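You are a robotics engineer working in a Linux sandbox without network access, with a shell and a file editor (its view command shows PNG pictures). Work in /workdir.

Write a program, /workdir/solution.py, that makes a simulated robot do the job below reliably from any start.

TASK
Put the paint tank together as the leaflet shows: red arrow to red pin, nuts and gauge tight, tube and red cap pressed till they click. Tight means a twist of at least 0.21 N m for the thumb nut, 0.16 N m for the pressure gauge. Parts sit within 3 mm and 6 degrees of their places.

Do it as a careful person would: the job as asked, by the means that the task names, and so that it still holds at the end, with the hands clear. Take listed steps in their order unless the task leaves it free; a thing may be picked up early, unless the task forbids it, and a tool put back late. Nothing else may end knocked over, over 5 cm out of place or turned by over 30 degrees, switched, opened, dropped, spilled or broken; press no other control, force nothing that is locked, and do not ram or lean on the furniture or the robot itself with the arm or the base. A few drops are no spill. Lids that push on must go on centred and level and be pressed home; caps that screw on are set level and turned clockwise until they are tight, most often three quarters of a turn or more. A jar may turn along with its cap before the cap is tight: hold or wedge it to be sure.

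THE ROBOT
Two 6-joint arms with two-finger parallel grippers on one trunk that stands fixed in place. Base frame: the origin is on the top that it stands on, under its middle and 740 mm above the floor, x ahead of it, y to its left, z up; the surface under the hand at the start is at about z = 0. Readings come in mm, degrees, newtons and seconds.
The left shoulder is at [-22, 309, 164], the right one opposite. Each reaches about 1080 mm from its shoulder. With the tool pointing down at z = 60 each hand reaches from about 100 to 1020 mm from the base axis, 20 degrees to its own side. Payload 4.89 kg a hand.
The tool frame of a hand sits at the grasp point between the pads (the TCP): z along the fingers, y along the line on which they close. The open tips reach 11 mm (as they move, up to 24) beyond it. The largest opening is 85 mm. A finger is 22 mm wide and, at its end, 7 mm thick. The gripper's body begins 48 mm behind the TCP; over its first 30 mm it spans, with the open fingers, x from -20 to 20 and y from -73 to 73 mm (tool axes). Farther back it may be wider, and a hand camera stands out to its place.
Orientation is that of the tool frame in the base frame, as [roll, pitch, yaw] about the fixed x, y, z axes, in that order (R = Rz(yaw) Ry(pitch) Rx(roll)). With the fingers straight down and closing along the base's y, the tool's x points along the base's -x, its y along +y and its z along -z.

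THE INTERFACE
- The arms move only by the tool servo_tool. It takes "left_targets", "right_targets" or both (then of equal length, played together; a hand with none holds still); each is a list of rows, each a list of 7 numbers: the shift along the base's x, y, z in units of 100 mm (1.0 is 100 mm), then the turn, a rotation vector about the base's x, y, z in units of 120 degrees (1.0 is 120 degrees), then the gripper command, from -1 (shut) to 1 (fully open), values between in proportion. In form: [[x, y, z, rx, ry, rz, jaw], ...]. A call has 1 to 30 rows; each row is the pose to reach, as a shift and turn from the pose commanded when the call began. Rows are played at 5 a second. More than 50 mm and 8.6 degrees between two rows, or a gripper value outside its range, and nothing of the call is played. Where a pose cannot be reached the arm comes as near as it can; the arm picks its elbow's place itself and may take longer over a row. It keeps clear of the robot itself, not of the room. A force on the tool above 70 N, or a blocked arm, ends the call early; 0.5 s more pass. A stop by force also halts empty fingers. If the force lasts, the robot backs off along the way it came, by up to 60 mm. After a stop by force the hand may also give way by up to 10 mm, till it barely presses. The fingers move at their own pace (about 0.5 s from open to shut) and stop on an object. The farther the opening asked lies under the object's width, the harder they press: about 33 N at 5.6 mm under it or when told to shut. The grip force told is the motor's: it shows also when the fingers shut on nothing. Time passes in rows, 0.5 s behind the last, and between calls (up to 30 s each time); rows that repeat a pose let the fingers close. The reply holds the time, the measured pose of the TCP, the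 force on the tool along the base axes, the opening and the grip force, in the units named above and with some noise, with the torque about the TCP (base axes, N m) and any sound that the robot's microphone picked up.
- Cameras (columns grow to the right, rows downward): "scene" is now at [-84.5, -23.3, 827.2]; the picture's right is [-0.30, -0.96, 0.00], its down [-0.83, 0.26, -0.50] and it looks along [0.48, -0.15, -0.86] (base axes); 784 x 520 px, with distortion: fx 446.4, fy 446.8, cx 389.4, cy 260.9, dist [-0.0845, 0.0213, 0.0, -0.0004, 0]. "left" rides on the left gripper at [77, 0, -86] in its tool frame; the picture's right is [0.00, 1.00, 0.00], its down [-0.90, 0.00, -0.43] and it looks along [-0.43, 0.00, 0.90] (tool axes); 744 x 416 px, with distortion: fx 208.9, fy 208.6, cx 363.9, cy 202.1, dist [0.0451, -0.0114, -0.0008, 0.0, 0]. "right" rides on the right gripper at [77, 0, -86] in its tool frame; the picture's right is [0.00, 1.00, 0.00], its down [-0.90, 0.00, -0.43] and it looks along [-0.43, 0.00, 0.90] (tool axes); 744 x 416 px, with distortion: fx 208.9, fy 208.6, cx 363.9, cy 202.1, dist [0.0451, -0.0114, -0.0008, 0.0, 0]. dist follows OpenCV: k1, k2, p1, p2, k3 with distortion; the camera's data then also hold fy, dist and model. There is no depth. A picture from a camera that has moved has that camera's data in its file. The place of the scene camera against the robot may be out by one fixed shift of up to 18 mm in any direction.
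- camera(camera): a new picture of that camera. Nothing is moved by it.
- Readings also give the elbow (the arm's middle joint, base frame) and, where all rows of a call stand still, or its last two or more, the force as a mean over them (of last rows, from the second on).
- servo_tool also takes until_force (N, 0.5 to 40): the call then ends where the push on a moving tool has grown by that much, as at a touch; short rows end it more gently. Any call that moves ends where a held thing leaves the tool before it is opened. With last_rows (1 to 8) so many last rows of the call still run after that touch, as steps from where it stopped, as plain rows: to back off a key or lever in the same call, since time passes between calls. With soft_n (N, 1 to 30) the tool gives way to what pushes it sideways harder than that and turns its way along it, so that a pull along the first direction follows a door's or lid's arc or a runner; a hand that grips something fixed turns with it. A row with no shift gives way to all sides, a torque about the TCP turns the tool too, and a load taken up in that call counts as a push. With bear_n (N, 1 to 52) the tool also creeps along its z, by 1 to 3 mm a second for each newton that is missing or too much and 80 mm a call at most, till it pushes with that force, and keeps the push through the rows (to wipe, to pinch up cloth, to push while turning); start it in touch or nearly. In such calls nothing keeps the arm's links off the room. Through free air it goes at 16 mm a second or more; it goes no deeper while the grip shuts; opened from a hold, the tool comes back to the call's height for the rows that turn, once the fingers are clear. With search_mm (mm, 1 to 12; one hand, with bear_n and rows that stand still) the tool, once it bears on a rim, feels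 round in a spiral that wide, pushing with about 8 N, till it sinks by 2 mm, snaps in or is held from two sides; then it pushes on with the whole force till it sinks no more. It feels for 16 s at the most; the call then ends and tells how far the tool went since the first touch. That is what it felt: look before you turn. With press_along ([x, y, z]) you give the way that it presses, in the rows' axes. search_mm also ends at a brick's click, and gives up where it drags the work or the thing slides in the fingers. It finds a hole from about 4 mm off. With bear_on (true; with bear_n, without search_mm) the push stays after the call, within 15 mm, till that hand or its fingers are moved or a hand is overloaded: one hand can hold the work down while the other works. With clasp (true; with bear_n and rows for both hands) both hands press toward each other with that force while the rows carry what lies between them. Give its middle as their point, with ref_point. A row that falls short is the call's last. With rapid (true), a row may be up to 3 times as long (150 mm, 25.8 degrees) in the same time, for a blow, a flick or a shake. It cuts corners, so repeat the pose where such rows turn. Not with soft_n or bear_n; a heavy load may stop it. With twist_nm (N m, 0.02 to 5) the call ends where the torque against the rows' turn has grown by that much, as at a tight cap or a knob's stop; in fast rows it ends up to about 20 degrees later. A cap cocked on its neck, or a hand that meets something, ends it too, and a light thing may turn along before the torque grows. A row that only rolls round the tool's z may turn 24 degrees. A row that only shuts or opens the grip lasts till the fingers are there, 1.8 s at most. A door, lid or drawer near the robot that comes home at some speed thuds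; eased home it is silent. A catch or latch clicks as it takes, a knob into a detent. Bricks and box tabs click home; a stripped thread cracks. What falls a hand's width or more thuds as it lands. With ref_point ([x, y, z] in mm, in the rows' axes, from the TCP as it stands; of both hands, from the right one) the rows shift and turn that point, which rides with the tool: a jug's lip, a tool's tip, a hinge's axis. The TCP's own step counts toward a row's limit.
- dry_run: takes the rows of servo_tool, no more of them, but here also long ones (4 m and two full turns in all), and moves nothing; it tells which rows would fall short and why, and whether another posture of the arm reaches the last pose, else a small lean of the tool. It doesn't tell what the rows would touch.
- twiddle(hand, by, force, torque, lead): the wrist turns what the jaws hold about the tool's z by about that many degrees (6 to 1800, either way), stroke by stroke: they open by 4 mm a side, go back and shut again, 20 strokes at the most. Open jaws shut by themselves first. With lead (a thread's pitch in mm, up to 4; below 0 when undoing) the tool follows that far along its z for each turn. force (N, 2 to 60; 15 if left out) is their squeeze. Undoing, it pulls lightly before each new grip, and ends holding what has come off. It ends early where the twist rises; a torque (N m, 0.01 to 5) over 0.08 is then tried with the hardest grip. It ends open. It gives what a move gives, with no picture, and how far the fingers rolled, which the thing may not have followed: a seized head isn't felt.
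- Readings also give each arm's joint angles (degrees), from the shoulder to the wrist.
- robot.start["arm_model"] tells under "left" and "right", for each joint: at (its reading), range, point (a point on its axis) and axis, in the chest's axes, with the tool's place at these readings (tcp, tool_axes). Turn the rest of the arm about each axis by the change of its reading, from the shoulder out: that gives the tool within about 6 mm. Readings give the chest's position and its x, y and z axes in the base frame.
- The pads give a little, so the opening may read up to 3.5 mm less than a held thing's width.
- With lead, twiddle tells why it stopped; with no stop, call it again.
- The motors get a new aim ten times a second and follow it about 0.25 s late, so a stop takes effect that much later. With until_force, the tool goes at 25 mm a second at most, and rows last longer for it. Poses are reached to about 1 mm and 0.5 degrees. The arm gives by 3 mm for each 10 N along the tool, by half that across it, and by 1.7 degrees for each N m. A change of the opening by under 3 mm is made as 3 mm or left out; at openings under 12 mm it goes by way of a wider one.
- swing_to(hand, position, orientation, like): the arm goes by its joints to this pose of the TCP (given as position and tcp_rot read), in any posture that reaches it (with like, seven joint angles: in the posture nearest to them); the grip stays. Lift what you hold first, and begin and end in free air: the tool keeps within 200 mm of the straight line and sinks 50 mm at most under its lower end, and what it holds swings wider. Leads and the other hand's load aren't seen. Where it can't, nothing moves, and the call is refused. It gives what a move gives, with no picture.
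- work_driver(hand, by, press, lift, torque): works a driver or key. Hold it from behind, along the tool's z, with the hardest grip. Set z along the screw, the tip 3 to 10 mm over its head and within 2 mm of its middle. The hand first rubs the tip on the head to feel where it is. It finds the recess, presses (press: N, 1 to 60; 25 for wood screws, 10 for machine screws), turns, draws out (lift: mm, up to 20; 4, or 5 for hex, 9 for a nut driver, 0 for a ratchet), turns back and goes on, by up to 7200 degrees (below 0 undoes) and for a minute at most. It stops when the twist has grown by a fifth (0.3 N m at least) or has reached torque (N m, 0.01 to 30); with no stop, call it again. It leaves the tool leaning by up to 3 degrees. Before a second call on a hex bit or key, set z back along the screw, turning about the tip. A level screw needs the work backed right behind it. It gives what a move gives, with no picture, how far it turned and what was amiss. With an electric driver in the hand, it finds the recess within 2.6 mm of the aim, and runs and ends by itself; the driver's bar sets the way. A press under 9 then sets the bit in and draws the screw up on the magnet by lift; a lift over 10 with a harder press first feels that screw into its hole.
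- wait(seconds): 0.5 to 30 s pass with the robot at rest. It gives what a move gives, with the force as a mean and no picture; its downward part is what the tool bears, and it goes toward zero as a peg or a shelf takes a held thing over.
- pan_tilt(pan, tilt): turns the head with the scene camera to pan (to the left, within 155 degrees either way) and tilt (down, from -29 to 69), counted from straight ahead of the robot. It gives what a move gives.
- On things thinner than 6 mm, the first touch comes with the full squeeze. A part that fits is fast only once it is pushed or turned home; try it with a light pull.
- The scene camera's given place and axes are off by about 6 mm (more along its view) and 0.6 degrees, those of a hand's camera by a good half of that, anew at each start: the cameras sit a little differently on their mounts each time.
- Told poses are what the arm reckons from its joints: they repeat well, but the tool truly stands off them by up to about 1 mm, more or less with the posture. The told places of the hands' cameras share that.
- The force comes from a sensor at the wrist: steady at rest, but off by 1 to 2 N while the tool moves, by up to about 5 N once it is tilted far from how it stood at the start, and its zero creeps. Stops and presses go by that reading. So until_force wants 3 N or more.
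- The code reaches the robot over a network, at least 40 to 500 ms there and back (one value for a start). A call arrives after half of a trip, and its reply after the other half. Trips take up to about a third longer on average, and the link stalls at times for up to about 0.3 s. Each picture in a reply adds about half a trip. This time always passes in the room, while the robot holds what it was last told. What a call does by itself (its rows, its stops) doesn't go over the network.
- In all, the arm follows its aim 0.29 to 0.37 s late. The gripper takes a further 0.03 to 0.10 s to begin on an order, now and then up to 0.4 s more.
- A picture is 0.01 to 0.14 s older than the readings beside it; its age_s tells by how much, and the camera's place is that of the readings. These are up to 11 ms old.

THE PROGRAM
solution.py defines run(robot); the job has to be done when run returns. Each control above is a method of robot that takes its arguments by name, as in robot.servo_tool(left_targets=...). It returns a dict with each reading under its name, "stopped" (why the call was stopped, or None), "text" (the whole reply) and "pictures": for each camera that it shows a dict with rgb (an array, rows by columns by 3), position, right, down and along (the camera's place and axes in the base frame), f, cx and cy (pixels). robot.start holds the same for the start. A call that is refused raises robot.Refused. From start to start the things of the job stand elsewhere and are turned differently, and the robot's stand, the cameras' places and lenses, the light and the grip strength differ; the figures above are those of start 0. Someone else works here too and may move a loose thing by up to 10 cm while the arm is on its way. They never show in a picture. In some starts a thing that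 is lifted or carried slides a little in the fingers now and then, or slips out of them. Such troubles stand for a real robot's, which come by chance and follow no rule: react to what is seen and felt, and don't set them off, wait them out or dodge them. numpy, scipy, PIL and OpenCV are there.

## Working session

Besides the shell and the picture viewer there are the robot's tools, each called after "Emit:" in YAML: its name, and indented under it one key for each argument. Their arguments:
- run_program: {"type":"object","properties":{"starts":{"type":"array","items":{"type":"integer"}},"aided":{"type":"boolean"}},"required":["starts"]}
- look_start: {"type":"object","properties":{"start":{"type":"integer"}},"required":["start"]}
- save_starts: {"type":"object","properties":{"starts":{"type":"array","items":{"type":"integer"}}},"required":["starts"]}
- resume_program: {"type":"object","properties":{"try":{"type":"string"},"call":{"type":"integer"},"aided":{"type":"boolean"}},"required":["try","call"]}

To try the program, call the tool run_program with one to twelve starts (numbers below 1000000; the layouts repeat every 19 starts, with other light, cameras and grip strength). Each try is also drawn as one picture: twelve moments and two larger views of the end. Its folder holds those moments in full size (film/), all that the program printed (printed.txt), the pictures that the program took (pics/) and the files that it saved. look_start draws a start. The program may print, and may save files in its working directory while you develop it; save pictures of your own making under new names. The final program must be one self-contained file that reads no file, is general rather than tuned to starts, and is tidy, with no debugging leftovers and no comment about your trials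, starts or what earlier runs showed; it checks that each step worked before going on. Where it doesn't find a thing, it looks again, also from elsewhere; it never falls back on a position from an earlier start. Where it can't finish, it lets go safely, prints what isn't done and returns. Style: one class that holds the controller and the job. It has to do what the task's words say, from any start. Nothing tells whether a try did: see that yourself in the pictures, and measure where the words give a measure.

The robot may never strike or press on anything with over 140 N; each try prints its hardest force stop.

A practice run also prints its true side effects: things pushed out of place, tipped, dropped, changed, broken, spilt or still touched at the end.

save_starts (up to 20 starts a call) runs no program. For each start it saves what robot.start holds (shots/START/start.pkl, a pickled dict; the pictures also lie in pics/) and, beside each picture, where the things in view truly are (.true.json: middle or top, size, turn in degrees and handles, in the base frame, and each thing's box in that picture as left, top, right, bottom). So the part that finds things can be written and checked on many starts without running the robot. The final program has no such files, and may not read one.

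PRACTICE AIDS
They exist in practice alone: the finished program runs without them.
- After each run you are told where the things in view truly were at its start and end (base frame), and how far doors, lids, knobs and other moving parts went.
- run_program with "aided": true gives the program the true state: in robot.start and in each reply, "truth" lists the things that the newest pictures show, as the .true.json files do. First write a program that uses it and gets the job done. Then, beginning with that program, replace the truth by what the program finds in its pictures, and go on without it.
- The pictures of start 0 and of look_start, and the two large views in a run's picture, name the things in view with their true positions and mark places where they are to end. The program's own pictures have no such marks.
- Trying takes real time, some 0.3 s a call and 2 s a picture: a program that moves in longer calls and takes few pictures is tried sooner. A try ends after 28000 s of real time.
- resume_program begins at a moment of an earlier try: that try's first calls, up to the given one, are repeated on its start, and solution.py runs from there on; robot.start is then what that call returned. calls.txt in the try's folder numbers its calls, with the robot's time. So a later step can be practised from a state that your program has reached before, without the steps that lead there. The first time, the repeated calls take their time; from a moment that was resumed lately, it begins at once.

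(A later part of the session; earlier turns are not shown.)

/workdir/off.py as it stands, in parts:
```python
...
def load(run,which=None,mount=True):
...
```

View /workdir/runs/044_start99/film.png

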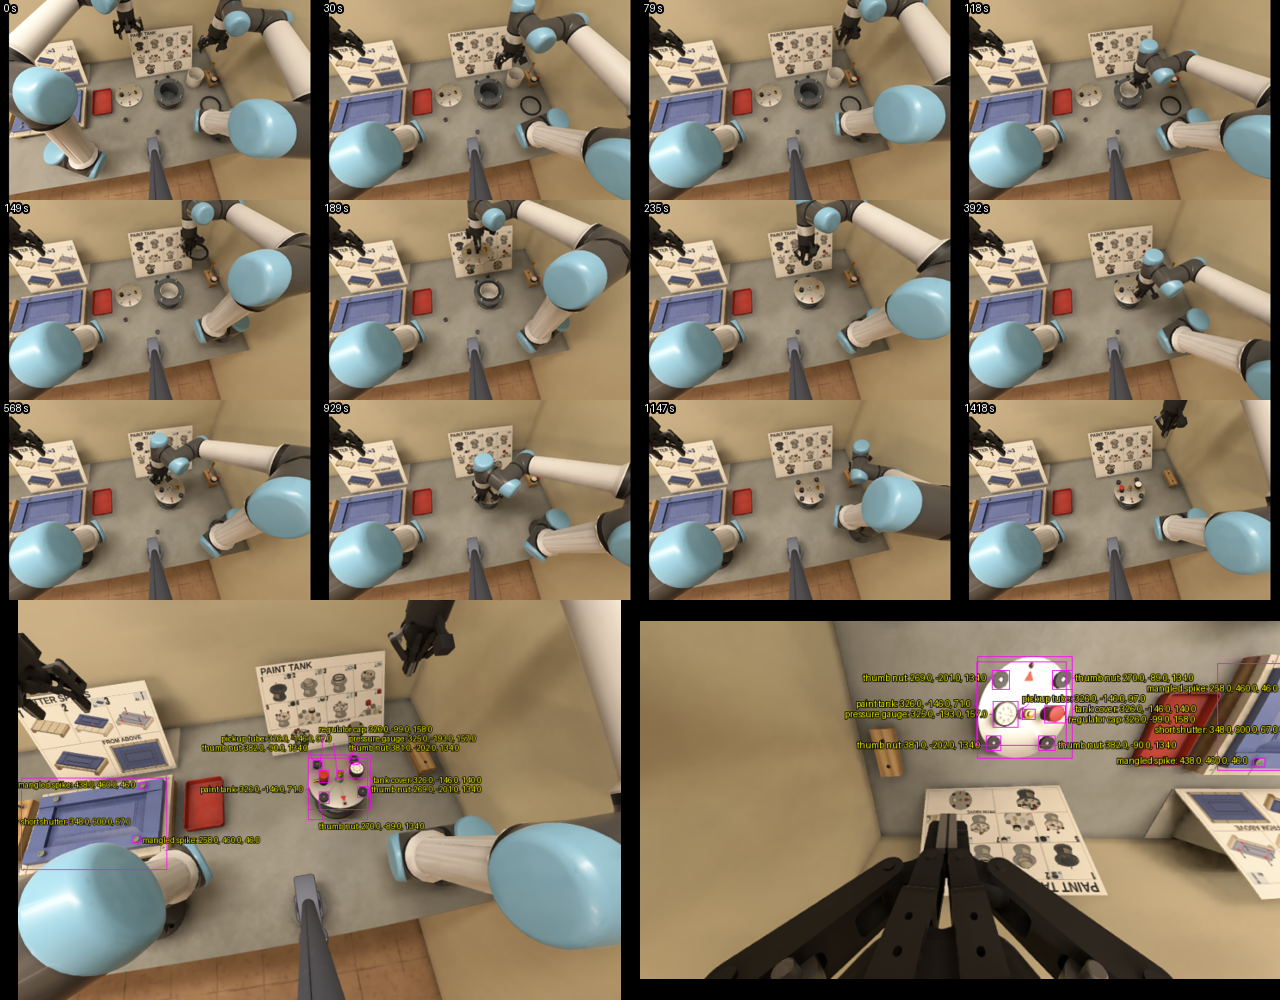

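Emit:
run_program:
  starts: [103,106,101,102,104,105]

```text
start 103: the program ran to its end; ended at 1334 s after 407 calls; force stops 0; side effects: none; picture: runs/045_start103/film.png
truly, at the start (base frame, mm): tank liner middle [455.0, -535.0, 51.0], turned -92.0 degrees; rubber gasket middle [172.0, -647.0, 4.0], turned -64.0 degrees; tank cover middle [427.0, -113.0, 20.0], turned -83.0 degrees; thumb nut middle [204.0, -138.0, 8.0], turned 146.0 degrees; thumb nut middle [222.0, -214.0, 8.0], turned 4.0 degrees; thumb nut middle [158.0, -63.0, 8.0], turned -82.0 degrees; thumb nut middle [286.0, -211.0, 8.0], turned -156.0 degrees; pressure gauge middle [458.0, -636.0, 49.0], turned -94.0 degrees; pickup tube middle [528.0, -641.0, 77.0], turned -94.0 degrees; regulator cap middle [499.0, -401.0, 10.0], turned -146.0 degrees; red scrap tray middle [378.0, 85.0, 14.0], turned -90.0 degrees; fitting block middle [493.0, -638.0, 20.0], turned -94.0 degrees; mangled spike middle [438.0, 260.0, 46.0], turned -90.0 degrees; leaflet middle [642.0, -345.0, 133.0], turned -90.0 degrees; paint tank middle [328.0, -345.0, 71.0], turned -90.0 degrees; mangled spike middle [258.0, 260.0, 46.0], turned -90.0 degrees
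truly, at the end (base frame, mm): tank liner middle [326.0, -343.0, 63.0], turned -66.0 degrees; tank cover middle [326.0, -344.0, 140.0], turned -91.0 degrees; thumb nut middle [270.0, -400.0, 134.0], turned 19.0 degrees; thumb nut middle [382.0, -401.0, 134.0], turned -18.0 degrees; thumb nut middle [384.0, -289.0, 134.0], turned 142.0 degrees; thumb nut middle [272.0, -288.0, 134.0], turned -146.0 degrees; pressure gauge middle [325.0, -391.0, 157.0], turned -132.0 degrees; pickup tube middle [326.0, -344.0, 97.0], turned -121.0 degrees; regulator cap middle [326.0, -297.0, 158.0], turned -123.0 degrees; short shutter middle [348.0, 400.0, 67.0], turned -90.0 degrees; paint tank middle [327.0, -344.0, 71.0], turned -91.0 degrees; mangled spike middle [438.0, 260.0, 46.0], turned -90.0 degrees; leaflet middle [642.0, 400.0, 133.0], turned -90.0 degrees; mangled spike middle [258.0, 260.0, 46.0], turned -90.0 degrees; leaflet middle [642.0, -345.0, 133.0], turned -90.0 degrees

start 106: the program ran to its end; ended at 1467 s after 424 calls; force stops 0; side effects: none; picture: runs/045_start106/film.png
truly, at the start (base frame, mm): tank liner middle [436.0, -618.0, 51.0], turned -89.0 degrees; rubber gasket middle [202.0, -688.0, 4.0], turned 64.0 degrees; tank cover middle [428.0, -230.0, 20.0], turned -92.0 degrees; thumb nut middle [492.0, -483.0, 8.0], turned 133.0 degrees; thumb nut middle [195.0, -339.0, 8.0], turned -154.0 degrees; thumb nut middle [82.0, -255.0, 8.0], turned 176.0 degrees; thumb nut middle [302.0, -311.0, 8.0], turned -106.0 degrees; pressure gauge middle [505.0, -765.0, 49.0], turned -62.0 degrees; pickup tube middle [567.0, -733.0, 77.0], turned -62.0 degrees; regulator cap middle [331.0, -751.0, 10.0], turned -88.0 degrees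; paint tank middle [328.0, -445.0, 71.0], turned -90.0 degrees; leaflet middle [645.0, -445.0, 133.0], turned -90.0 degrees; red scrap tray middle [378.0, -15.0, 14.0], turned -90.0 degrees; mangled spike middle [438.0, 160.0, 46.0], turned -90.0 degrees; fitting block middle [536.0, -749.0, 20.0], turned -62.0 degrees
truly, at the end (base frame, mm): tank liner middle [327.0, -444.0, 63.0], turned -69.0 degrees; rubber gasket middle [328.0, -445.0, 116.0], turned 62.0 degrees; tank cover middle [328.0, -444.0, 140.0], turned -90.0 degrees; thumb nut middle [272.0, -500.0, 134.0], turned 140.0 degrees; thumb nut middle [272.0, -389.0, 134.0], turned 68.0 degrees; thumb nut middle [384.0, -500.0, 134.0], turned 54.0 degrees; thumb nut middle [384.0, -388.0, 134.0], turned -72.0 degrees; pressure gauge middle [328.0, -491.0, 157.0], turned -74.0 degrees; pickup tube middle [328.0, -444.0, 97.0], turned -85.0 degrees; regulator cap middle [328.0, -397.0, 158.0], turned -168.0 degrees; short shutter middle [348.0, 300.0, 67.0], turned -90.0 degrees; paint tank middle [328.0, -444.0, 71.0], turned -90.0 degrees

start 101: the program ran to its end; ended at 1516 s after 406 calls; force stops 0; side effects: none; picture: runs/045_start101/film.png
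truly, at the start (base frame, mm): tank liner middle [394.0, -621.0, 51.0], turned -100.0 degrees; rubber gasket middle [182.0, -705.0, 4.0], turned -26.0 degrees; tank cover middle [436.0, -225.0, 20.0], turned -91.0 degrees; thumb nut middle [283.0, -240.0, 8.0], turned 172.0 degrees; thumb nut middle [292.0, -124.0, 8.0], turned 173.0 degrees; thumb nut middle [260.0, -296.0, 8.0], turned 92.0 degrees; pressure gauge middle [380.0, -799.0, 49.0], turned -86.0 degrees; pickup tube middle [450.0, -794.0, 77.0], turned -86.0 degrees; regulator cap middle [621.0, -704.0, 10.0], turned 64.0 degrees; paint tank middle [328.0, -445.0, 71.0], turned -90.0 degrees; leaflet middle [642.0, -445.0, 133.0], turned -90.0 degrees; red scrap tray middle [378.0, -15.0, 14.0], turned -90.0 degrees; mangled spike middle [438.0, 160.0, 46.0], turned -90.0 degrees; mangled spike middle [258.0, 160.0, 46.0], turned -90.0 degrees
truly, at the end (base frame, mm): tank liner middle [327.0, -444.0, 63.0], turned -78.0 degrees; rubber gasket middle [328.0, -443.0, 116.0], turned -45.0 degrees; tank cover middle [328.0, -444.0, 140.0], turned -91.0 degrees; thumb nut middle [384.0, -389.0, 134.0], turned 107.0 degrees; thumb nut middle [271.0, -499.0, 134.0], turned 69.0 degrees; thumb nut middle [273.0, -387.0, 134.0], turned -47.0 degrees; thumb nut middle [383.0, -501.0, 134.0], turned -18.0 degrees; pressure gauge middle [327.0, -491.0, 157.0], turned 149.0 degrees; pickup tube middle [328.0, -444.0, 97.0], turned -91.0 degrees; regulator cap middle [329.0, -397.0, 158.0], turned -69.0 degrees; short shutter middle [348.0, 300.0, 67.0], turned -90.0 degrees; paint tank middle [328.0, -444.0, 71.0], turned -91.0 degrees

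start 102: the program ran to its end; ended at 1330 s after 400 calls; force stops 0; side effects: none; picture: runs/045_start102/film.png
truly, at the start (base frame, mm): tank liner middle [470.0, -317.0, 51.0], turned -91.0 degrees; rubber gasket middle [246.0, -377.0, 4.0], turned -84.0 degrees; tank cover middle [433.0, 75.0, 20.0], turned -90.0 degrees; thumb nut middle [160.0, 18.0, 8.0], turned 88.0 degrees; thumb nut middle [278.0, 55.0, 8.0], turned -138.0 degrees; thumb nut middle [511.0, -191.0, 8.0], turned 66.0 degrees; thumb nut middle [233.0, -7.0, 8.0], turned 122.0 degrees; pressure gauge middle [460.0, -460.0, 49.0], turned -89.0 degrees; pickup tube middle [530.0, -458.0, 77.0], turned -89.0 degrees; regulator cap middle [359.0, -430.0, 10.0], turned 140.0 degrees; fitting block middle [495.0, -459.0, 20.0], turned -89.0 degrees; leaflet middle [645.0, -165.0, 133.0], turned -91.0 degrees; paint tank middle [328.0, -145.0, 71.0], turned -90.0 degrees
truly, at the end (base frame, mm): tank liner middle [328.0, -145.0, 63.0], turned -21.0 degrees; rubber gasket middle [328.0, -144.0, 116.0], turned -32.0 degrees; tank cover middle [328.0, -144.0, 140.0], turned -90.0 degrees; thumb nut middle [383.0, -89.0, 134.0], turned 19.0 degrees; thumb nut middle [271.0, -201.0, 134.0], turned 151.0 degrees; thumb nut middle [272.0, -89.0, 134.0], turned 40.0 degrees; thumb nut middle [383.0, -201.0, 134.0], turned 148.0 degrees; pressure gauge middle [328.0, -191.0, 157.0], turned -142.0 degrees; pickup tube middle [328.0, -144.0, 97.0], turned 75.0 degrees; regulator cap middle [327.0, -97.0, 158.0], turned 103.0 degrees; mangled spike middle [438.0, 460.0, 46.0], turned -90.0 degrees; mangled spike middle [258.0, 460.0, 46.0], turned -90.0 degrees; short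 shutter middle [348.0, 600.0, 67.0], turned -90.0 degrees; paint tank middle [327.0, -145.0, 71.0], turned -90.0 degrees

start 104: the program ran to its end; ended at 1496 s after 439 calls; force stops 0; side effects: none; picture: runs/045_start104/film.png
truly, at the start (base frame, mm): tank liner middle [469.0, -317.0, 51.0], turned -85.0 degrees; rubber gasket middle [286.0, -345.0, 4.0], turned -111.0 degrees; tank cover middle [412.0, 89.0, 20.0], turned -95.0 degrees; thumb nut middle [140.0, 134.0, 8.0], turned -91.0 degrees; thumb nut middle [501.0, -120.0, 8.0], turned 53.0 degrees; thumb nut middle [188.0, 17.0, 8.0], turned 116.0 degrees; thumb nut middle [117.0, 11.0, 8.0], turned -157.0 degrees; pressure gauge middle [437.0, -434.0, 49.0], turned -104.0 degrees; pickup tube middle [505.0, -452.0, 77.0], turned -104.0 degrees; regulator cap middle [203.0, -484.0, 10.0], turned -111.0 degrees; leaflet middle [642.0, -133.0, 133.0], turned -89.0 degrees; fitting block middle [471.0, -443.0, 20.0], turned -104.0 degrees; paint tank middle [328.0, -145.0, 71.0], turned -90.0 degrees; red scrap tray middle [378.0, 285.0, 14.0], turned -90.0 degrees
truly, at the end (base frame, mm): tank liner middle [326.0, -146.0, 63.0], turned -16.0 degrees; rubber gasket middle [326.0, -146.0, 116.0], turned -150.0 degrees; tank cover middle [327.0, -144.0, 140.0], turned -90.0 degrees; thumb nut middle [383.0, -90.0, 134.0], turned 177.0 degrees; thumb nut middle [382.0, -201.0, 134.0], turned -7.0 degrees; thumb nut middle [270.0, -201.0, 134.0], turned 24.0 degrees; thumb nut middle [271.0, -89.0, 134.0], turned 137.0 degrees; pressure gauge middle [326.0, -191.0, 157.0], turned -144.0 degrees; pickup tube middle [327.0, -144.0, 97.0], turned 53.0 degrees; regulator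 cap middle [327.0, -97.0, 158.0], turned -103.0 degrees; mangled spike middle [438.0, 460.0, 46.0], turned -90.0 degrees; mangled spike middle [258.0, 460.0, 46.0], turned -90.0 degrees; short shutter middle [348.0, 600.0, 67.0], turned -90.0 degrees; paint tank middle [326.0, -145.0, 71.0], turned -90.0 degrees
setback: the cover has left the fingers

start 105: the program ran to its end; ended at 1492 s after 432 calls; force stops 0; side effects: none; picture: runs/045_start105/film.png
truly, at the start (base frame, mm): tank liner middle [461.0, -354.0, 51.0], turned 84.0 degrees; rubber gasket middle [235.0, -358.0, 4.0], turned -99.0 degrees; tank cover middle [361.0, 87.0, 20.0], turned 108.0 degrees; thumb nut middle [124.0, -124.0, 8.0], turned 4.0 degrees; thumb nut middle [131.0, 46.0, 8.0], turned 156.0 degrees; thumb nut middle [473.0, -235.0, 8.0], turned 114.0 degrees; thumb nut middle [488.0, -98.0, 8.0], turned 171.0 degrees; pressure gauge middle [447.0, -478.0, 49.0], turned -92.0 degrees; pickup tube middle [517.0, -481.0, 77.0], turned -92.0 degrees; regulator cap middle [185.0, -495.0, 10.0], turned 64.0 degrees; paint tank middle [328.0, -145.0, 71.0], turned -90.0 degrees; leaflet middle [642.0, -145.0, 133.0], turned -90.0 degrees; fitting block middle [482.0, -480.0, 20.0], turned -92.0 degrees; red scrap tray middle [378.0, 285.0, 14.0], turned -90.0 degrees
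truly, at the end (base frame, mm): tank liner middle [327.0, -147.0, 63.0], turned -175.0 degrees; rubber gasket middle [328.0, -146.0, 116.0], turned -35.0 degrees; tank cover middle [328.0, -147.0, 140.0], turned -90.0 degrees; thumb nut middle [272.0, -90.0, 134.0], turned -77.0 degrees; thumb nut middle [383.0, -202.0, 134.0], turned 100.0 degrees; thumb nut middle [271.0, -202.0, 134.0], turned 41.0 degrees; thumb nut middle [384.0, -91.0, 134.0], turned -40.0 degrees; pressure gauge middle [328.0, -194.0, 157.0], turned -137.0 degrees; pickup tube middle [328.0, -147.0, 97.0], turned -74.0 degrees; regulator cap middle [328.0, -100.0, 158.0], turned 80.0 degrees; mangled spike middle [438.0, 460.0, 46.0], turned -90.0 degrees; mangled spike middle [258.0, 460.0, 46.0], turned -90.0 degrees; short shutter middle [348.0, 600.0, 67.0], turned -90.0 degrees; paint tank middle [328.0, -146.0, 71.0], turned -90.0 degrees
setback: the cover is not where it was
```

```bash
cd /workdir; cmp solution.py final_044.py && echo same; for s in 103 106 101 102 104 105; do echo == $s; cat runs/045_start$s/printed.txt; done; tail -4 runs/045_start102/calls.txt; grep -h -A1 "twiddle" runs/037_start72/log.txt | cut -c1-300 | sed 's/  */ /g' | head -50
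```

```text
same
== 103
== 106
== 101
== 102
== 104
setback: the cover has left the fingers
== 105
setback: the cover is not where it was
397 1325.3 s servo_tool
398 1327.1 s servo_tool
399 1328.0 s servo_tool
400 1330.3 s servo_tool
 call 187 twiddle 396.7 [272.3, -500.8, 159.0] F [-0.6, 1.2, -1.4] w 41.1 ['fingers rolled: 900.0', 'strokes: 7']
 call 188 twiddle 457.8 [273.3, -501.4, 155.4] F [-0.2, 0.6, -0.7] w 40.7 ['fingers rolled: 900.0', 'strokes: 7']
pick ['nut', (79.0, 225.0)] call 190 t 461
--
 call 221 twiddle 569.0 [384.1, -389.3, 157.7] F [-0.4, -0.7, -1.1] w 40.7 ['fingers rolled: 900.0', 'strokes: 7']
 call 222 twiddle 632.1 [384.8, -389.1, 154.4] F [0.0, 0.3, -1.2] w 40.7 ['fingers rolled: 900.0', 'strokes: 7']
pick ['nut', (79.0, 135.0)] call 224 t 635
--
 call 256 twiddle 750.1 [383.6, -500.9, 157.0] F [-0.5, 0.5, -1.6] w 41.1 ['fingers rolled: 900.0', 'strokes: 7']
 call 257 twiddle 812.5 [383.8, -501.2, 153.9] F [-0.6, 0.0, -2.0] w 40.7 ['fingers rolled: 900.0', 'strokes: 7']
pick ['nut', (79.0, 315.0)] call 259 t 815
--
 call 303 twiddle 961.0 [272.4, -388.5, 157.6] F [-0.2, -0.5, -1.2] w 40.7 ['fingers rolled: 900.0', 'strokes: 7']
 call 304 twiddle 1022.3 [272.7, -388.6, 154.2] F [-0.2, -0.5, -1.4] w 40.7 ['fingers rolled: 900.0', 'strokes: 7']
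tighten ['nut'] call 306 t 1026
--
 call 313 twiddle 1069.2 [272.4, -388.7, 154.0] F [-0.5, -0.1, -1.4] w 40.7 ['fingers rolled: 379.0', 'strokes: 5', 'stopped: the twist at the wrist rose to the torque asked for']
inspect ['nut', 27.5, 44] call 315 t 1072
--
 call 325 twiddle 1118.6 [383.4, -501.2, 153.8] F [0.0, 0.8, -0.9] w 40.7 ['fingers rolled: 353.0', 'strokes: 5', 'stopped: the twist at the wrist rose to the torque asked for']
inspect ['nut', 27.5, 44] call 327 t 1121
--
 call 337 twiddle 1169.5 [384.5, -389.4, 152.8] F [-0.1, 0.1, -0.8] w 40.7 ['fingers rolled: 406.0', 'strokes: 5', 'stopped: the twist at the wrist rose to the torque asked for']
inspect ['nut', 27.5, 44] call 339 t 1173
--
 call 349 twiddle 1222.4 [271.1, -500.0, 154.2] F [-0.1, -0.4, -0.9] w 40.7 ['fingers rolled: 406.0', 'strokes: 5', 'stopped: the twist at the wrist rose to the torque asked for']
inspect ['nut', 27.5, 44] call 351 t 1226
--
 call 385 twiddle 1341.3 [329.1, -492.2, 182.2] F [-0.2, -0.1, -1.5] w 61.6 ['fingers rolled: 900.0', 'strokes: 7']
 call 386 twiddle 1366.1 [329.1, -492.3, 182.0] F [0.0, 0.6, -1.6] w 61.2 ['fingers rolled: 164.0', 'strokes: 4', 'stopped: the twist at the wrist rose to the torque asked for']
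inspect ['gauge', 41, 53] call 388 t 1369
```

View /workdir/runs/045_start104/film.png

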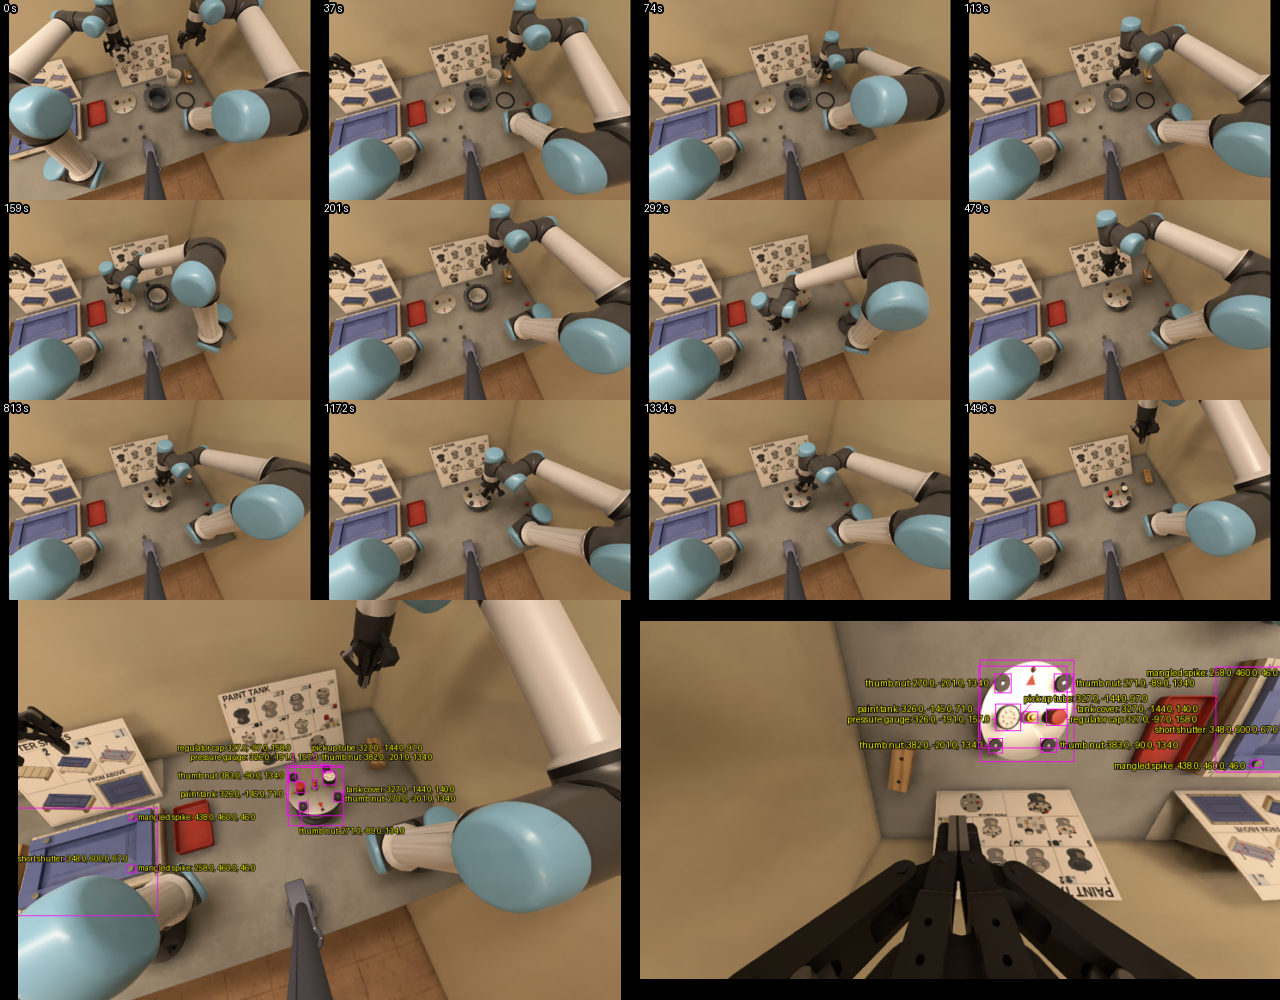

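View /workdir/runs/044_start108/film.png

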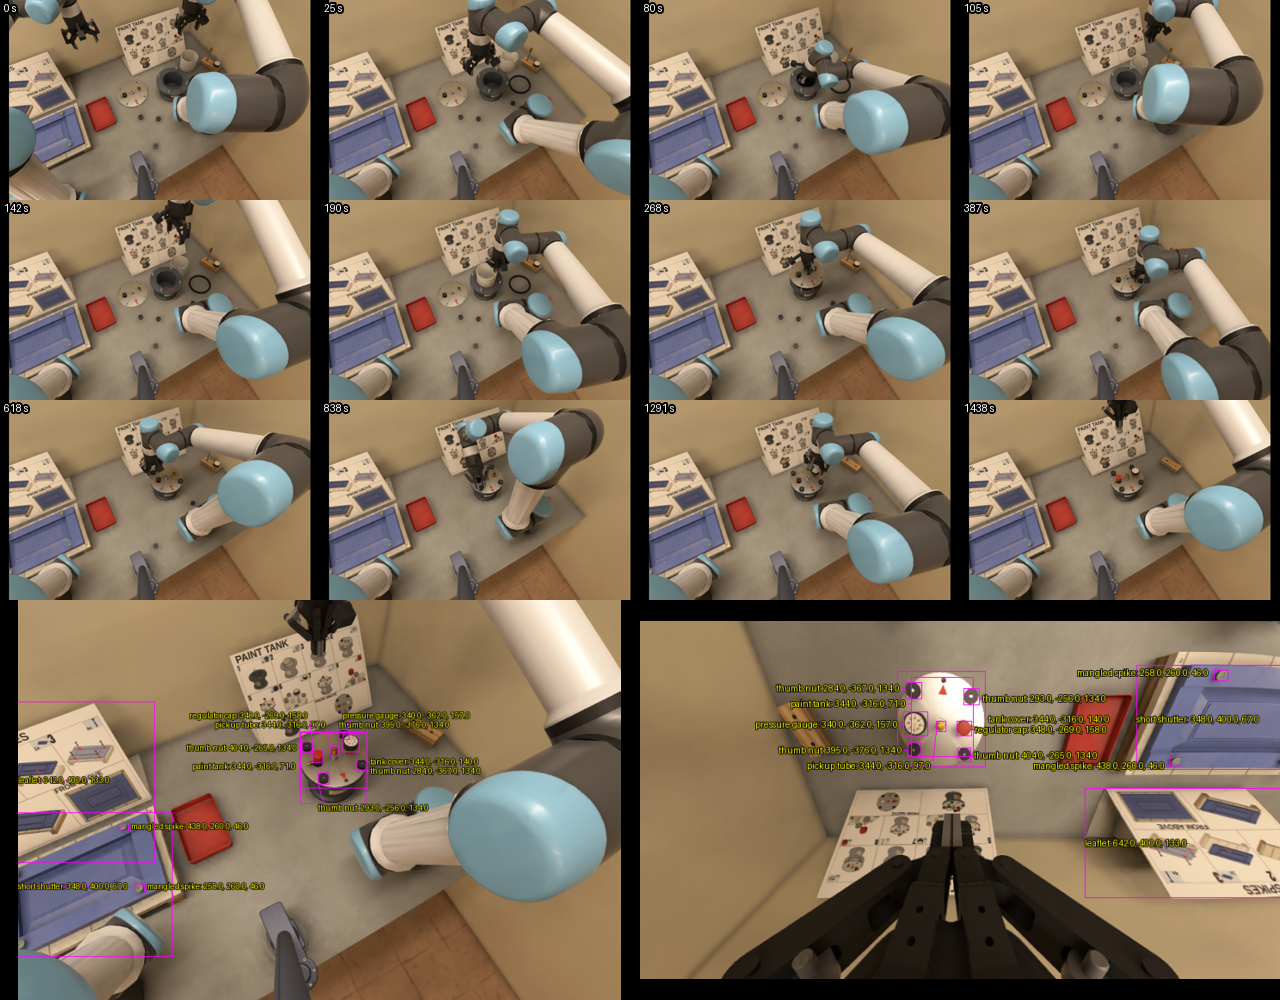

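```bash
cd /workdir && cat > probe_tight.py <<'E'
import numpy as np
from scipy.spatial.transform import Rotation as R
def run(robot):
    st={'r':robot.wait(seconds=0.5)}
    def pose():
        r=st['r']; return np.array(r['right_position'],float), R.from_euler('xyz',r['right_tcp_rot'],degrees=True)
    def go(by,turn,opening,step=25,still=0,**k):
        by,turn=np.array(by,float),np.array(turn,float)
        n=max(1,int(np.ceil(max(np.linalg.norm(by)/step,np.linalg.norm(turn)/8))))
        rows=[[*(by*i/n/100),*(turn*i/n/120),2*opening/85-1] for i in list(range(1,n+1))+[n]*still]
        st['r']=robot.servo_tool(right_targets=rows,**k)
        if st['r']['stopped']: print('   stopped:',st['r']['stopped'][:80])
    down=R.from_matrix(np.diag([-1.,1,-1]))
    def to(p,opening,yaw=0,**k):
        here,now=pose(); go(np.array(p)-here,(R.from_euler('z',yaw,degrees=True)*down*now.inv()).as_rotvec(degrees=True),opening,**k)
    for name,x,y,z,op,yaw,need in [('nut',383,-89,155,44,0,.21),('nut',383,-201,155,44,0,.21),('nut',271.5,-201,155,44,0,.21),('nut',272,-89,155,44,0,.21),('gauge',328,-191,183,56,90,.16)]:
        to((x,y,240),op,yaw); to((x,y,z+12),op,yaw,step=10); to((x,y,z),op,yaw,step=3,until_force=8)
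        go((0,0,0),(0,0,0),0); go((0,0,0),(0,0,0),0,still=4)
        t0=st['r']['right_wrist_torque'][2]; y0=pose()[1]; out=[]
        for i in range(12):
            go((0,0,0),(0,0,-1),0,still=3)
            t=st['r']['right_wrist_torque'][2]-t0
            out.append('%.1f:%.3f'%(-(pose()[1]*y0.inv()).as_rotvec(degrees=True)[2],t))
            if abs(t)>need+0.03: break
        print(name,x,y,'w',st['r']['right_grip_width'],'t0',t0,' '.join(out))
        go((0,0,0),(0,0,0),op); go((0,0,240-z),(0,0,0),op,step=12)
    to((390,-290,450),85)
E
cp probe_tight.py solution.py
```

```text
(no output)
```

Emit:
resume_program:
  try: "045_start102"
  call: 400

```text
start 102: the program ran to its end; ended at 1430 s after 56 calls; force stops 0; side effects: none; picture: runs/046_start102/film.png
truly, at the start (base frame, mm): tank liner middle [470.0, -317.0, 51.0], turned -91.0 degrees; rubber gasket middle [246.0, -377.0, 4.0], turned -84.0 degrees; tank cover middle [433.0, 75.0, 20.0], turned -90.0 degrees; thumb nut middle [160.0, 18.0, 8.0], turned 88.0 degrees; thumb nut middle [278.0, 55.0, 8.0], turned -138.0 degrees; thumb nut middle [511.0, -191.0, 8.0], turned 66.0 degrees; thumb nut middle [233.0, -7.0, 8.0], turned 122.0 degrees; pressure gauge middle [460.0, -460.0, 49.0], turned -89.0 degrees; pickup tube middle [530.0, -458.0, 77.0], turned -89.0 degrees; regulator cap middle [359.0, -430.0, 10.0], turned 140.0 degrees; fitting block middle [495.0, -459.0, 20.0], turned -89.0 degrees; leaflet middle [645.0, -165.0, 133.0], turned -91.0 degrees; paint tank middle [328.0, -145.0, 71.0], turned -90.0 degrees
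truly, at the end (base frame, mm): tank liner middle [328.0, -145.0, 63.0], turned -22.0 degrees; rubber gasket middle [328.0, -145.0, 116.0], turned -32.0 degrees; tank cover middle [328.0, -144.0, 140.0], turned -90.0 degrees; thumb nut middle [384.0, -90.0, 134.0], turned 19.0 degrees; thumb nut middle [271.0, -201.0, 134.0], turned 148.0 degrees; thumb nut middle [272.0, -89.0, 134.0], turned 39.0 degrees; thumb nut middle [383.0, -201.0, 134.0], turned 137.0 degrees; pressure gauge middle [328.0, -191.0, 157.0], turned -142.0 degrees; pickup tube middle [328.0, -144.0, 97.0], turned 75.0 degrees; regulator cap middle [327.0, -97.0, 158.0], turned 103.0 degrees; mangled spike middle [438.0, 460.0, 46.0], turned -90.0 degrees; mangled spike middle [258.0, 460.0, 46.0], turned -90.0 degrees; short shutter middle [348.0, 600.0, 67.0], turned -90.0 degrees; paint tank middle [327.0, -145.0, 71.0], turned -90.0 degrees
nut 383 -89 w 28.1 t0 0.01 0.6:0.250
nut 383 -201 w 27.1 t0 0.26 0.8:-0.100 2.0:-0.180 2.7:-0.050 3.9:-0.200 4.7:0.130 5.9:0.000 6.7:0.080 7.8:0.090 8.9:0.140 9.6:0.160 10.7:-0.070 11.8:-0.100
nut 271.5 -201 w 27.6 t0 0.01 0.7:0.240 1.8:0.180 2.9:0.190 3.8:0.290
nut 272 -89 w 27.1 t0 0.11 0.8:0.410
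gauge 328 -191 w 41.5 t0 0.0 0.5:0.250
```

```bash
cd /workdir && cp final_044.py solution.py && cmp solution.py runs/045_start102/solution.py && echo restored
```

```text
restored
```

```bash
cd /workdir; cmp solution.py final_044.py && echo same; python - <<'E'
import pickle,glob,numpy as np
np.set_printoptions(precision=3,suppress=True,linewidth=200)
for run in ['043_start21','043_start43','037_start72']:
    T=[];
    for f in sorted(glob.glob(f'runs/{run}/views/[0-9]*.pkl')):
        d=pickle.load(open(f,'rb')); r=d['reply']
        if not d['held']: T.append(r['right_wrist_torque']+r['left_wrist_torque'])
    T=np.array(T); print(run,len(T),'mean',T.mean(0),'sd',T.std(0)); print(T[:,2])
print(r['text'])
E
cat runs/046_start102/calls.txt | tail -60 | head -30
```

```text
same
043_start21 40 mean [ 0.05  -0.001  0.014 -0.068  0.036 -0.014] sd [0.044 0.034 0.013 0.029 0.024 0.008]
[ 0.    0.    0.    0.    0.01  0.    0.01  0.01  0.02  0.01  0.02  0.04  0.02  0.02  0.    0.02  0.01  0.02  0.02 -0.02  0.    0.03  0.02  0.    0.03  0.    0.02  0.02  0.03  0.01  0.02  0.02  0.02
  0.    0.03  0.    0.03  0.03  0.04  0.01]
043_start43 34 mean [-0.038  0.028  0.003  0.039  0.011  0.014] sd [0.065 0.04  0.045 0.028 0.03  0.007]
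[ 0.    0.    0.    0.    0.   -0.01  0.01  0.   -0.01  0.01  0.02  0.    0.   -0.01  0.24 -0.03  0.03 -0.01  0.01 -0.03  0.   -0.02  0.   -0.01  0.01 -0.02  0.   -0.02 -0.07 -0.03  0.03  0.01  0.
 -0.01]
037_start72 54 mean [-0.027 -0.007  0.003  0.06  -0.064 -0.005] sd [0.088 0.096 0.036 0.061 0.064 0.008]
[ 0.    0.    0.    0.    0.01  0.    0.01  0.    0.    0.02 -0.01  0.    0.01  0.02 -0.02  0.01 -0.01  0.01  0.   -0.02  0.    0.01  0.    0.02 -0.01  0.07  0.01  0.01  0.    0.01  0.    0.05 -0.01
  0.04 -0.02  0.01 -0.01 -0.23  0.    0.01  0.01  0.02  0.01  0.01  0.01  0.01  0.01 -0.02  0.01  0.01  0.02  0.02  0.03  0.02]
time_s: 1467.9
left_position: [389.3, 419.3, 449.5]
left_tcp_rot: [180.0, 0.0, 180.0]
left_ft_force: [0.4, -1.0, -0.3]
left_mean force: [0.28, -0.87, -0.27]
left_wrist_torque: [0.12, 0.07, 0.0]
left_grip_width: 85.1
left_grip_force: 0.0
left_joint angles: [-23.9, -23.1, 0.0, 92.7, 69.6, 90.0, -23.9]
left_elbow: [-88.9, 345.9, 555.2]
right_position: [330.4, -398.5, 242.1]
right_tcp_rot: [-179.9, -0.3, 155.4]
right_ft_force: [-0.7, 0.1, -2.0]
right_mean force: [-0.65, -0.01, -2.08]
right_wrist_torque: [-0.05, -0.12, 0.02]
right_grip_width: 44.0
right_grip_force: 0.0
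right_joint angles: [-25.0, -36.8, 0.0, 129.7, 92.6, 90.1, -0.3]
right_elbow: [-168.2, -306.1, 504.1]
chest position: [-0.1, -0.1, 164.1]
chest axes: [[1.0, 0.0, 0.0], [0.0, 1.0, 0.0], [0.0, 0.0, 1.0]]
head pan, tilt: [-0.1, 55.0]
397 1325.3 s servo_tool
398 1327.1 s servo_tool
399 1328.0 s servo_tool
400 1330.3 s servo_tool
401 1331.5 s wait
402 1334.6 s servo_tool
403 1337.0 s servo_tool
404 1338.7 s servo_tool
405 1340.1 s servo_tool
406 1341.8 s servo_tool
407 1343.4 s servo_tool
408 1344.5 s servo_tool
409 1346.9 s servo_tool
410 1348.6 s servo_tool
411 1351.0 s servo_tool
412 1352.5 s servo_tool
413 1354.3 s servo_tool
414 1356.1 s servo_tool
415 1357.6 s servo_tool
416 1359.2 s servo_tool
417 1360.8 s servo_tool
418 1362.3 s servo_tool
419 1363.9 s servo_tool
420 1365.4 s servo_tool
421 1367.0 s servo_tool
422 1368.5 s servo_tool
423 1370.1 s servo_tool
424 1371.6 s servo_tool
425 1373.2 s servo_tool
426 1374.7 s servo_tool
```

```bash
cd /workdir && cat > probe_curve.py <<'E'
import numpy as np
from scipy.spatial.transform import Rotation as R
def run(robot):
    st={'r':robot.wait(seconds=0.5)}
    def pose():
        r=st['r']; return np.array(r['right_position'],float), R.from_euler('xyz',r['right_tcp_rot'],degrees=True)
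    def go(by,turn,opening,step=25,still=0,**k):
        by,turn=np.array(by,float),np.array(turn,float)
        n=max(1,int(np.ceil(max(np.linalg.norm(by)/step,np.linalg.norm(turn)/8))))
        rows=[[*(by*i/n/100),*(turn*i/n/120),2*opening/85-1] for i in list(range(1,n+1))+[n]*still]
        st['r']=robot.servo_tool(right_targets=rows,**k)
        if st['r']['stopped']: print('   stopped:',st['r']['stopped'][:80])
    down=R.from_matrix(np.diag([-1.,1,-1]))
    def to(p,opening,yaw=0,**k):
        here,now=pose(); go(np.array(p)-here,(R.from_euler('z',yaw,degrees=True)*down*now.inv()).as_rotvec(degrees=True),opening,**k)
    def truth(x,y,name):
        t=robot.camera(camera='right').get('truth'); t=t.get('things',[]) if isinstance(t,dict) else t or []
        return [a for a in t if name in a['name'] and np.hypot(a['centre'][0]-x,a['centre'][1]-y)<15]
    for name,x,y,z,op,yaw in [('nut',383,-201,155,44,0),('nut',271.5,-201,155,44,0)]:
        to((x,y,240),op,yaw); to((x,y,z+12),op,yaw,step=10); to((x,y,z),op,yaw,step=3,until_force=8)
        print(name,x,y,truth(x,y,name))
        go((0,0,0),(0,0,0),0); go((0,0,0),(0,0,0),0,still=4)
        y0=pose()[1]
        def show():
            T=[]
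            for k in range(4):
                st['r']=robot.wait(seconds=0.5); T.append(st['r']['right_wrist_torque'][2])
            print('  cw %.1f'%-(pose()[1]*y0.inv()).as_rotvec(degrees=True)[2],'true',[a['yaw'] for a in truth(x,y,name)],'Tz',T,'F',st['r']['right_ft_force'],'w',st['r']['right_grip_width'],flush=True)
        show()
        for d in [-6,-8,-8,-8]+[4]*14:
            go((0,0,0),(0,0,-d),0); show()
        go((0,0,0),(0,0,0),op); go((0,0,240-z),(0,0,0),op,step=12)
    to((390,-290,450),85)
E
cp probe_curve.py solution.py
```

```text
(no output)
```

Emit:
resume_program:
  try: "045_start102"
  call: 400
  aided: true

```text
start 102: the program ran to its end; ended at 1573 s after 244 calls; force stops 0; side effects: none; picture: runs/047_start102/film.png
truly, at the start (base frame, mm): tank liner middle [470.0, -317.0, 51.0], turned -91.0 degrees; rubber gasket middle [246.0, -377.0, 4.0], turned -84.0 degrees; tank cover middle [433.0, 75.0, 20.0], turned -90.0 degrees; thumb nut middle [160.0, 18.0, 8.0], turned 88.0 degrees; thumb nut middle [278.0, 55.0, 8.0], turned -138.0 degrees; thumb nut middle [511.0, -191.0, 8.0], turned 66.0 degrees; thumb nut middle [233.0, -7.0, 8.0], turned 122.0 degrees; pressure gauge middle [460.0, -460.0, 49.0], turned -89.0 degrees; pickup tube middle [530.0, -458.0, 77.0], turned -89.0 degrees; regulator cap middle [359.0, -430.0, 10.0], turned 140.0 degrees; fitting block middle [495.0, -459.0, 20.0], turned -89.0 degrees; leaflet middle [645.0, -165.0, 133.0], turned -91.0 degrees; paint tank middle [328.0, -145.0, 71.0], turned -90.0 degrees
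truly, at the end (base frame, mm): tank cover middle [328.0, -145.0, 140.0], turned -90.0 degrees; thumb nut middle [384.0, -90.0, 134.0], turned 19.0 degrees; thumb nut middle [271.0, -201.0, 134.0], turned 137.0 degrees; thumb nut middle [272.0, -89.0, 134.0], turned 40.0 degrees; thumb nut middle [383.0, -202.0, 134.0], turned 129.0 degrees; pressure gauge middle [327.0, -192.0, 157.0], turned -142.0 degrees; pickup tube middle [327.0, -145.0, 97.0], turned 75.0 degrees; regulator cap middle [327.0, -98.0, 158.0], turned 103.0 degrees; mangled spike middle [438.0, 460.0, 46.0], turned -90.0 degrees; mangled spike middle [258.0, 460.0, 46.0], turned -90.0 degrees; short shutter middle [348.0, 600.0, 67.0], turned -90.0 degrees; paint tank middle [327.0, -145.0, 71.0], turned -91.0 degrees
8
  cw -13.7 true [159.0] Tz [-0.07, -0.06, -0.07, -0.08] F [-1.5, -0.3, 0.0] w 26.8
  cw -9.6 true [155.0] Tz [0.0, 0.15, 0.1, -0.07] F [-0.4, 0.5, -0.4] w 26.8
  cw -5.7 true [151.0] Tz [0.11, 0.19, -0.1, 0.06] F [-1.4, -0.4, -0.2] w 26.8
  cw -1.7 true [147.0] Tz [0.01, 0.2, 0.22, 0.12] F [-1.4, -0.2, -0.4] w 26.8
  cw 2.2 true [144.0] Tz [0.25, -0.07, 0.07, 0.22] F [-1.2, 0.8, -0.5] w 26.8
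  cw 6.2 true [140.0] Tz [0.12, 0.31, 0.0, 0.09] F [-0.3, 0.1, -0.2] w 26.8
  cw 10.2 true [136.0] Tz [0.26, 0.08, 0.24, 0.14] F [0.2, 1.0, -0.5] w 26.8
  cw 14.1 true [133.0] Tz [0.19, 0.21, 0.11, 0.22] F [-1.0, 0.6, -0.3] w 26.8
  cw 18.3 true [130.0] Tz [0.2, 0.1, 0.08, 0.18] F [-1.7, -2.9, 0.4] w 27.1
  cw 22.0 true [129.0] Tz [0.12, 0.0, 0.06, 0.26] F [-0.6, 0.1, 0.2] w 27.1
  cw 26.1 true [129.0] Tz [0.32, 0.14, 0.22, 0.12] F [0.0, -0.2, -0.7] w 27.6
nut 271.5 -201 [{'name': 'thumb nut', 'centre': [271.0, -200.0, 134.0], 'size': [28.0, 27.0, 16.0], 'yaw': 151.0, 'tilt': 0, 'foot_top_z': [126.0, 142.0]}]
  cw -0.0 true [151.0] Tz [0.21, 0.13, -0.01, -0.03] F [-0.9, 3.8, 0.5] w 27.1
  cw -6.0 true [151.0] Tz [0.16, 0.16, 0.16, 0.03] F [0.1, 4.7, 0.5] w 26.8
  cw -13.9 true [159.0] Tz [0.18, -0.05, 0.13, 0.15] F [-0.9, 5.2, -0.4] w 26.8
  cw -21.7 true [166.0] Tz [-0.09, -0.12, -0.11, 0.06] F [0.4, 6.4, -0.3] w 26.8
  cw -29.9 true [174.0] Tz [-0.03, -0.02, -0.03, -0.02] F [-0.3, 5.7, -0.3] w 26.8
  cw -26.1 true [171.0] Tz [0.03, 0.03, 0.03, 0.03] F [-0.1, 4.8, -0.1] w 26.8
  cw -22.0 true [167.0] Tz [0.01, 0.03, 0.1, 0.12] F [0.4, 6.3, -0.3] w 26.8
  cw -17.9 true [162.0] Tz [0.14, 0.1, -0.16, -0.12] F [0.6, 4.4, -0.3] w 26.8
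  cw -14.1 true [159.0] Tz [-0.01, 0.14, 0.2, -0.01] F [-0.4, 4.2, 0.1] w 26.8
  cw -10.1 true [155.0] Tz [0.21, 0.21, -0.09, 0.13] F [-1.8, -0.1, 0.6] w 26.8
  cw -6.2 true [151.0] Tz [0.24, -0.09, 0.08, 0.22] F [0.0, 1.3, -0.5] w 26.8
  cw -2.2 true [148.0] Tz [0.41, 0.31, 0.22, 0.07] F [-0.5, 0.7, -0.1] w 26.8
  cw 1.7 true [144.0] Tz [0.1, 0.02, 0.21, 0.28] F [0.2, 1.7, -0.4] w 26.8
  cw 5.8 true [141.0] Tz [0.42, 0.34, 0.32, 0.32] F [0.1, 1.3, 0.0] w 26.8
  cw 9.7 true [139.0] Tz [0.41, 0.29, 0.16, 0.09] F [-1.9, -0.4, 0.4] w 27.1
  cw 13.8 true [138.0] Tz [0.33, 0.05, 0.07, 0.28] F [0.0, 1.6, 0.3] w 27.6
  cw 17.6 true [138.0] Tz [0.29, 0.03, -0.04, 0.1] F [-0.6, 0.4, -0.5] w 27.6
  cw 22.1 true [138.0] Tz [0.06, -0.04, 0.09, 0.0] F [-1.3, 0.0, -0.6] w 28.1
  cw 26.1 true [137.0] Tz [0.13, -0.08, 0.05, 0.14] F [-1.3, 1.1, 0.4] w 28.1
```

```bash
cd /workdir && cp final_044.py solution.py && echo restored
```

```text
restored
```

```bash
cd /workdir && cat runs/047_start102/printed.txt | head -14
```

```text
nut 383 -201 [{'name': 'thumb nut', 'centre': [383.0, -201.0, 134.0], 'size': [28.0, 27.0, 16.0], 'yaw': 148.0, 'tilt': 0, 'foot_top_z': [126.0, 142.0]}]
  cw 0.1 true [147.0] Tz [0.15, -0.01, 0.05, 0.27] F [-0.6, 1.5, -0.2] w 26.8
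  cw -5.6 true [152.0] Tz [-0.08, -0.08, -0.1, -0.06] F [-1.7, -0.3, 0.8] w 26.8
  cw -13.6 true [160.0] Tz [0.0, 0.05, 0.03, 0.05] F [-0.8, 2.4, 0.1] w 26.8
  cw -21.6 true [168.0] Tz [-0.01, 0.0, 0.0, 0.0] F [-1.0, 0.8, -0.2] w 26.8
  cw -29.3 true [175.0] Tz [-0.03, -0.02, -0.02, -0.02] F [-1.0, 0.7, -0.1] w 26.8
  cw -25.7 true [172.0] Tz [0.01, 0.01, 0.0, 0.02] F [-1.2, 0.4, 0.5] w 26.8
  cw -21.7 true [168.0] Tz [0.03, 0.02, 0.02, 0.02] F [-1.2, 0.6, -0.3] w 26.8
  cw -17.5 true [163.0] Tz [0.02, 0.01, 0.02, 0.02] F [-1.0, 0.7, -0.4] w 26.8
  cw -13.7 true [159.0] Tz [-0.07, -0.06, -0.07, -0.08] F [-1.5, -0.3, 0.0] w 26.8
  cw -9.6 true [155.0] Tz [0.0, 0.15, 0.1, -0.07] F [-0.4, 0.5, -0.4] w 26.8
  cw -5.7 true [151.0] Tz [0.11, 0.19, -0.1, 0.06] F [-1.4, -0.4, -0.2] w 26.8
  cw -1.7 true [147.0] Tz [0.01, 0.2, 0.22, 0.12] F [-1.4, -0.2, -0.4] w 26.8
  cw 2.2 true [144.0] Tz [0.25, -0.07, 0.07, 0.22] F [-1.2, 0.8, -0.5] w 26.8
```

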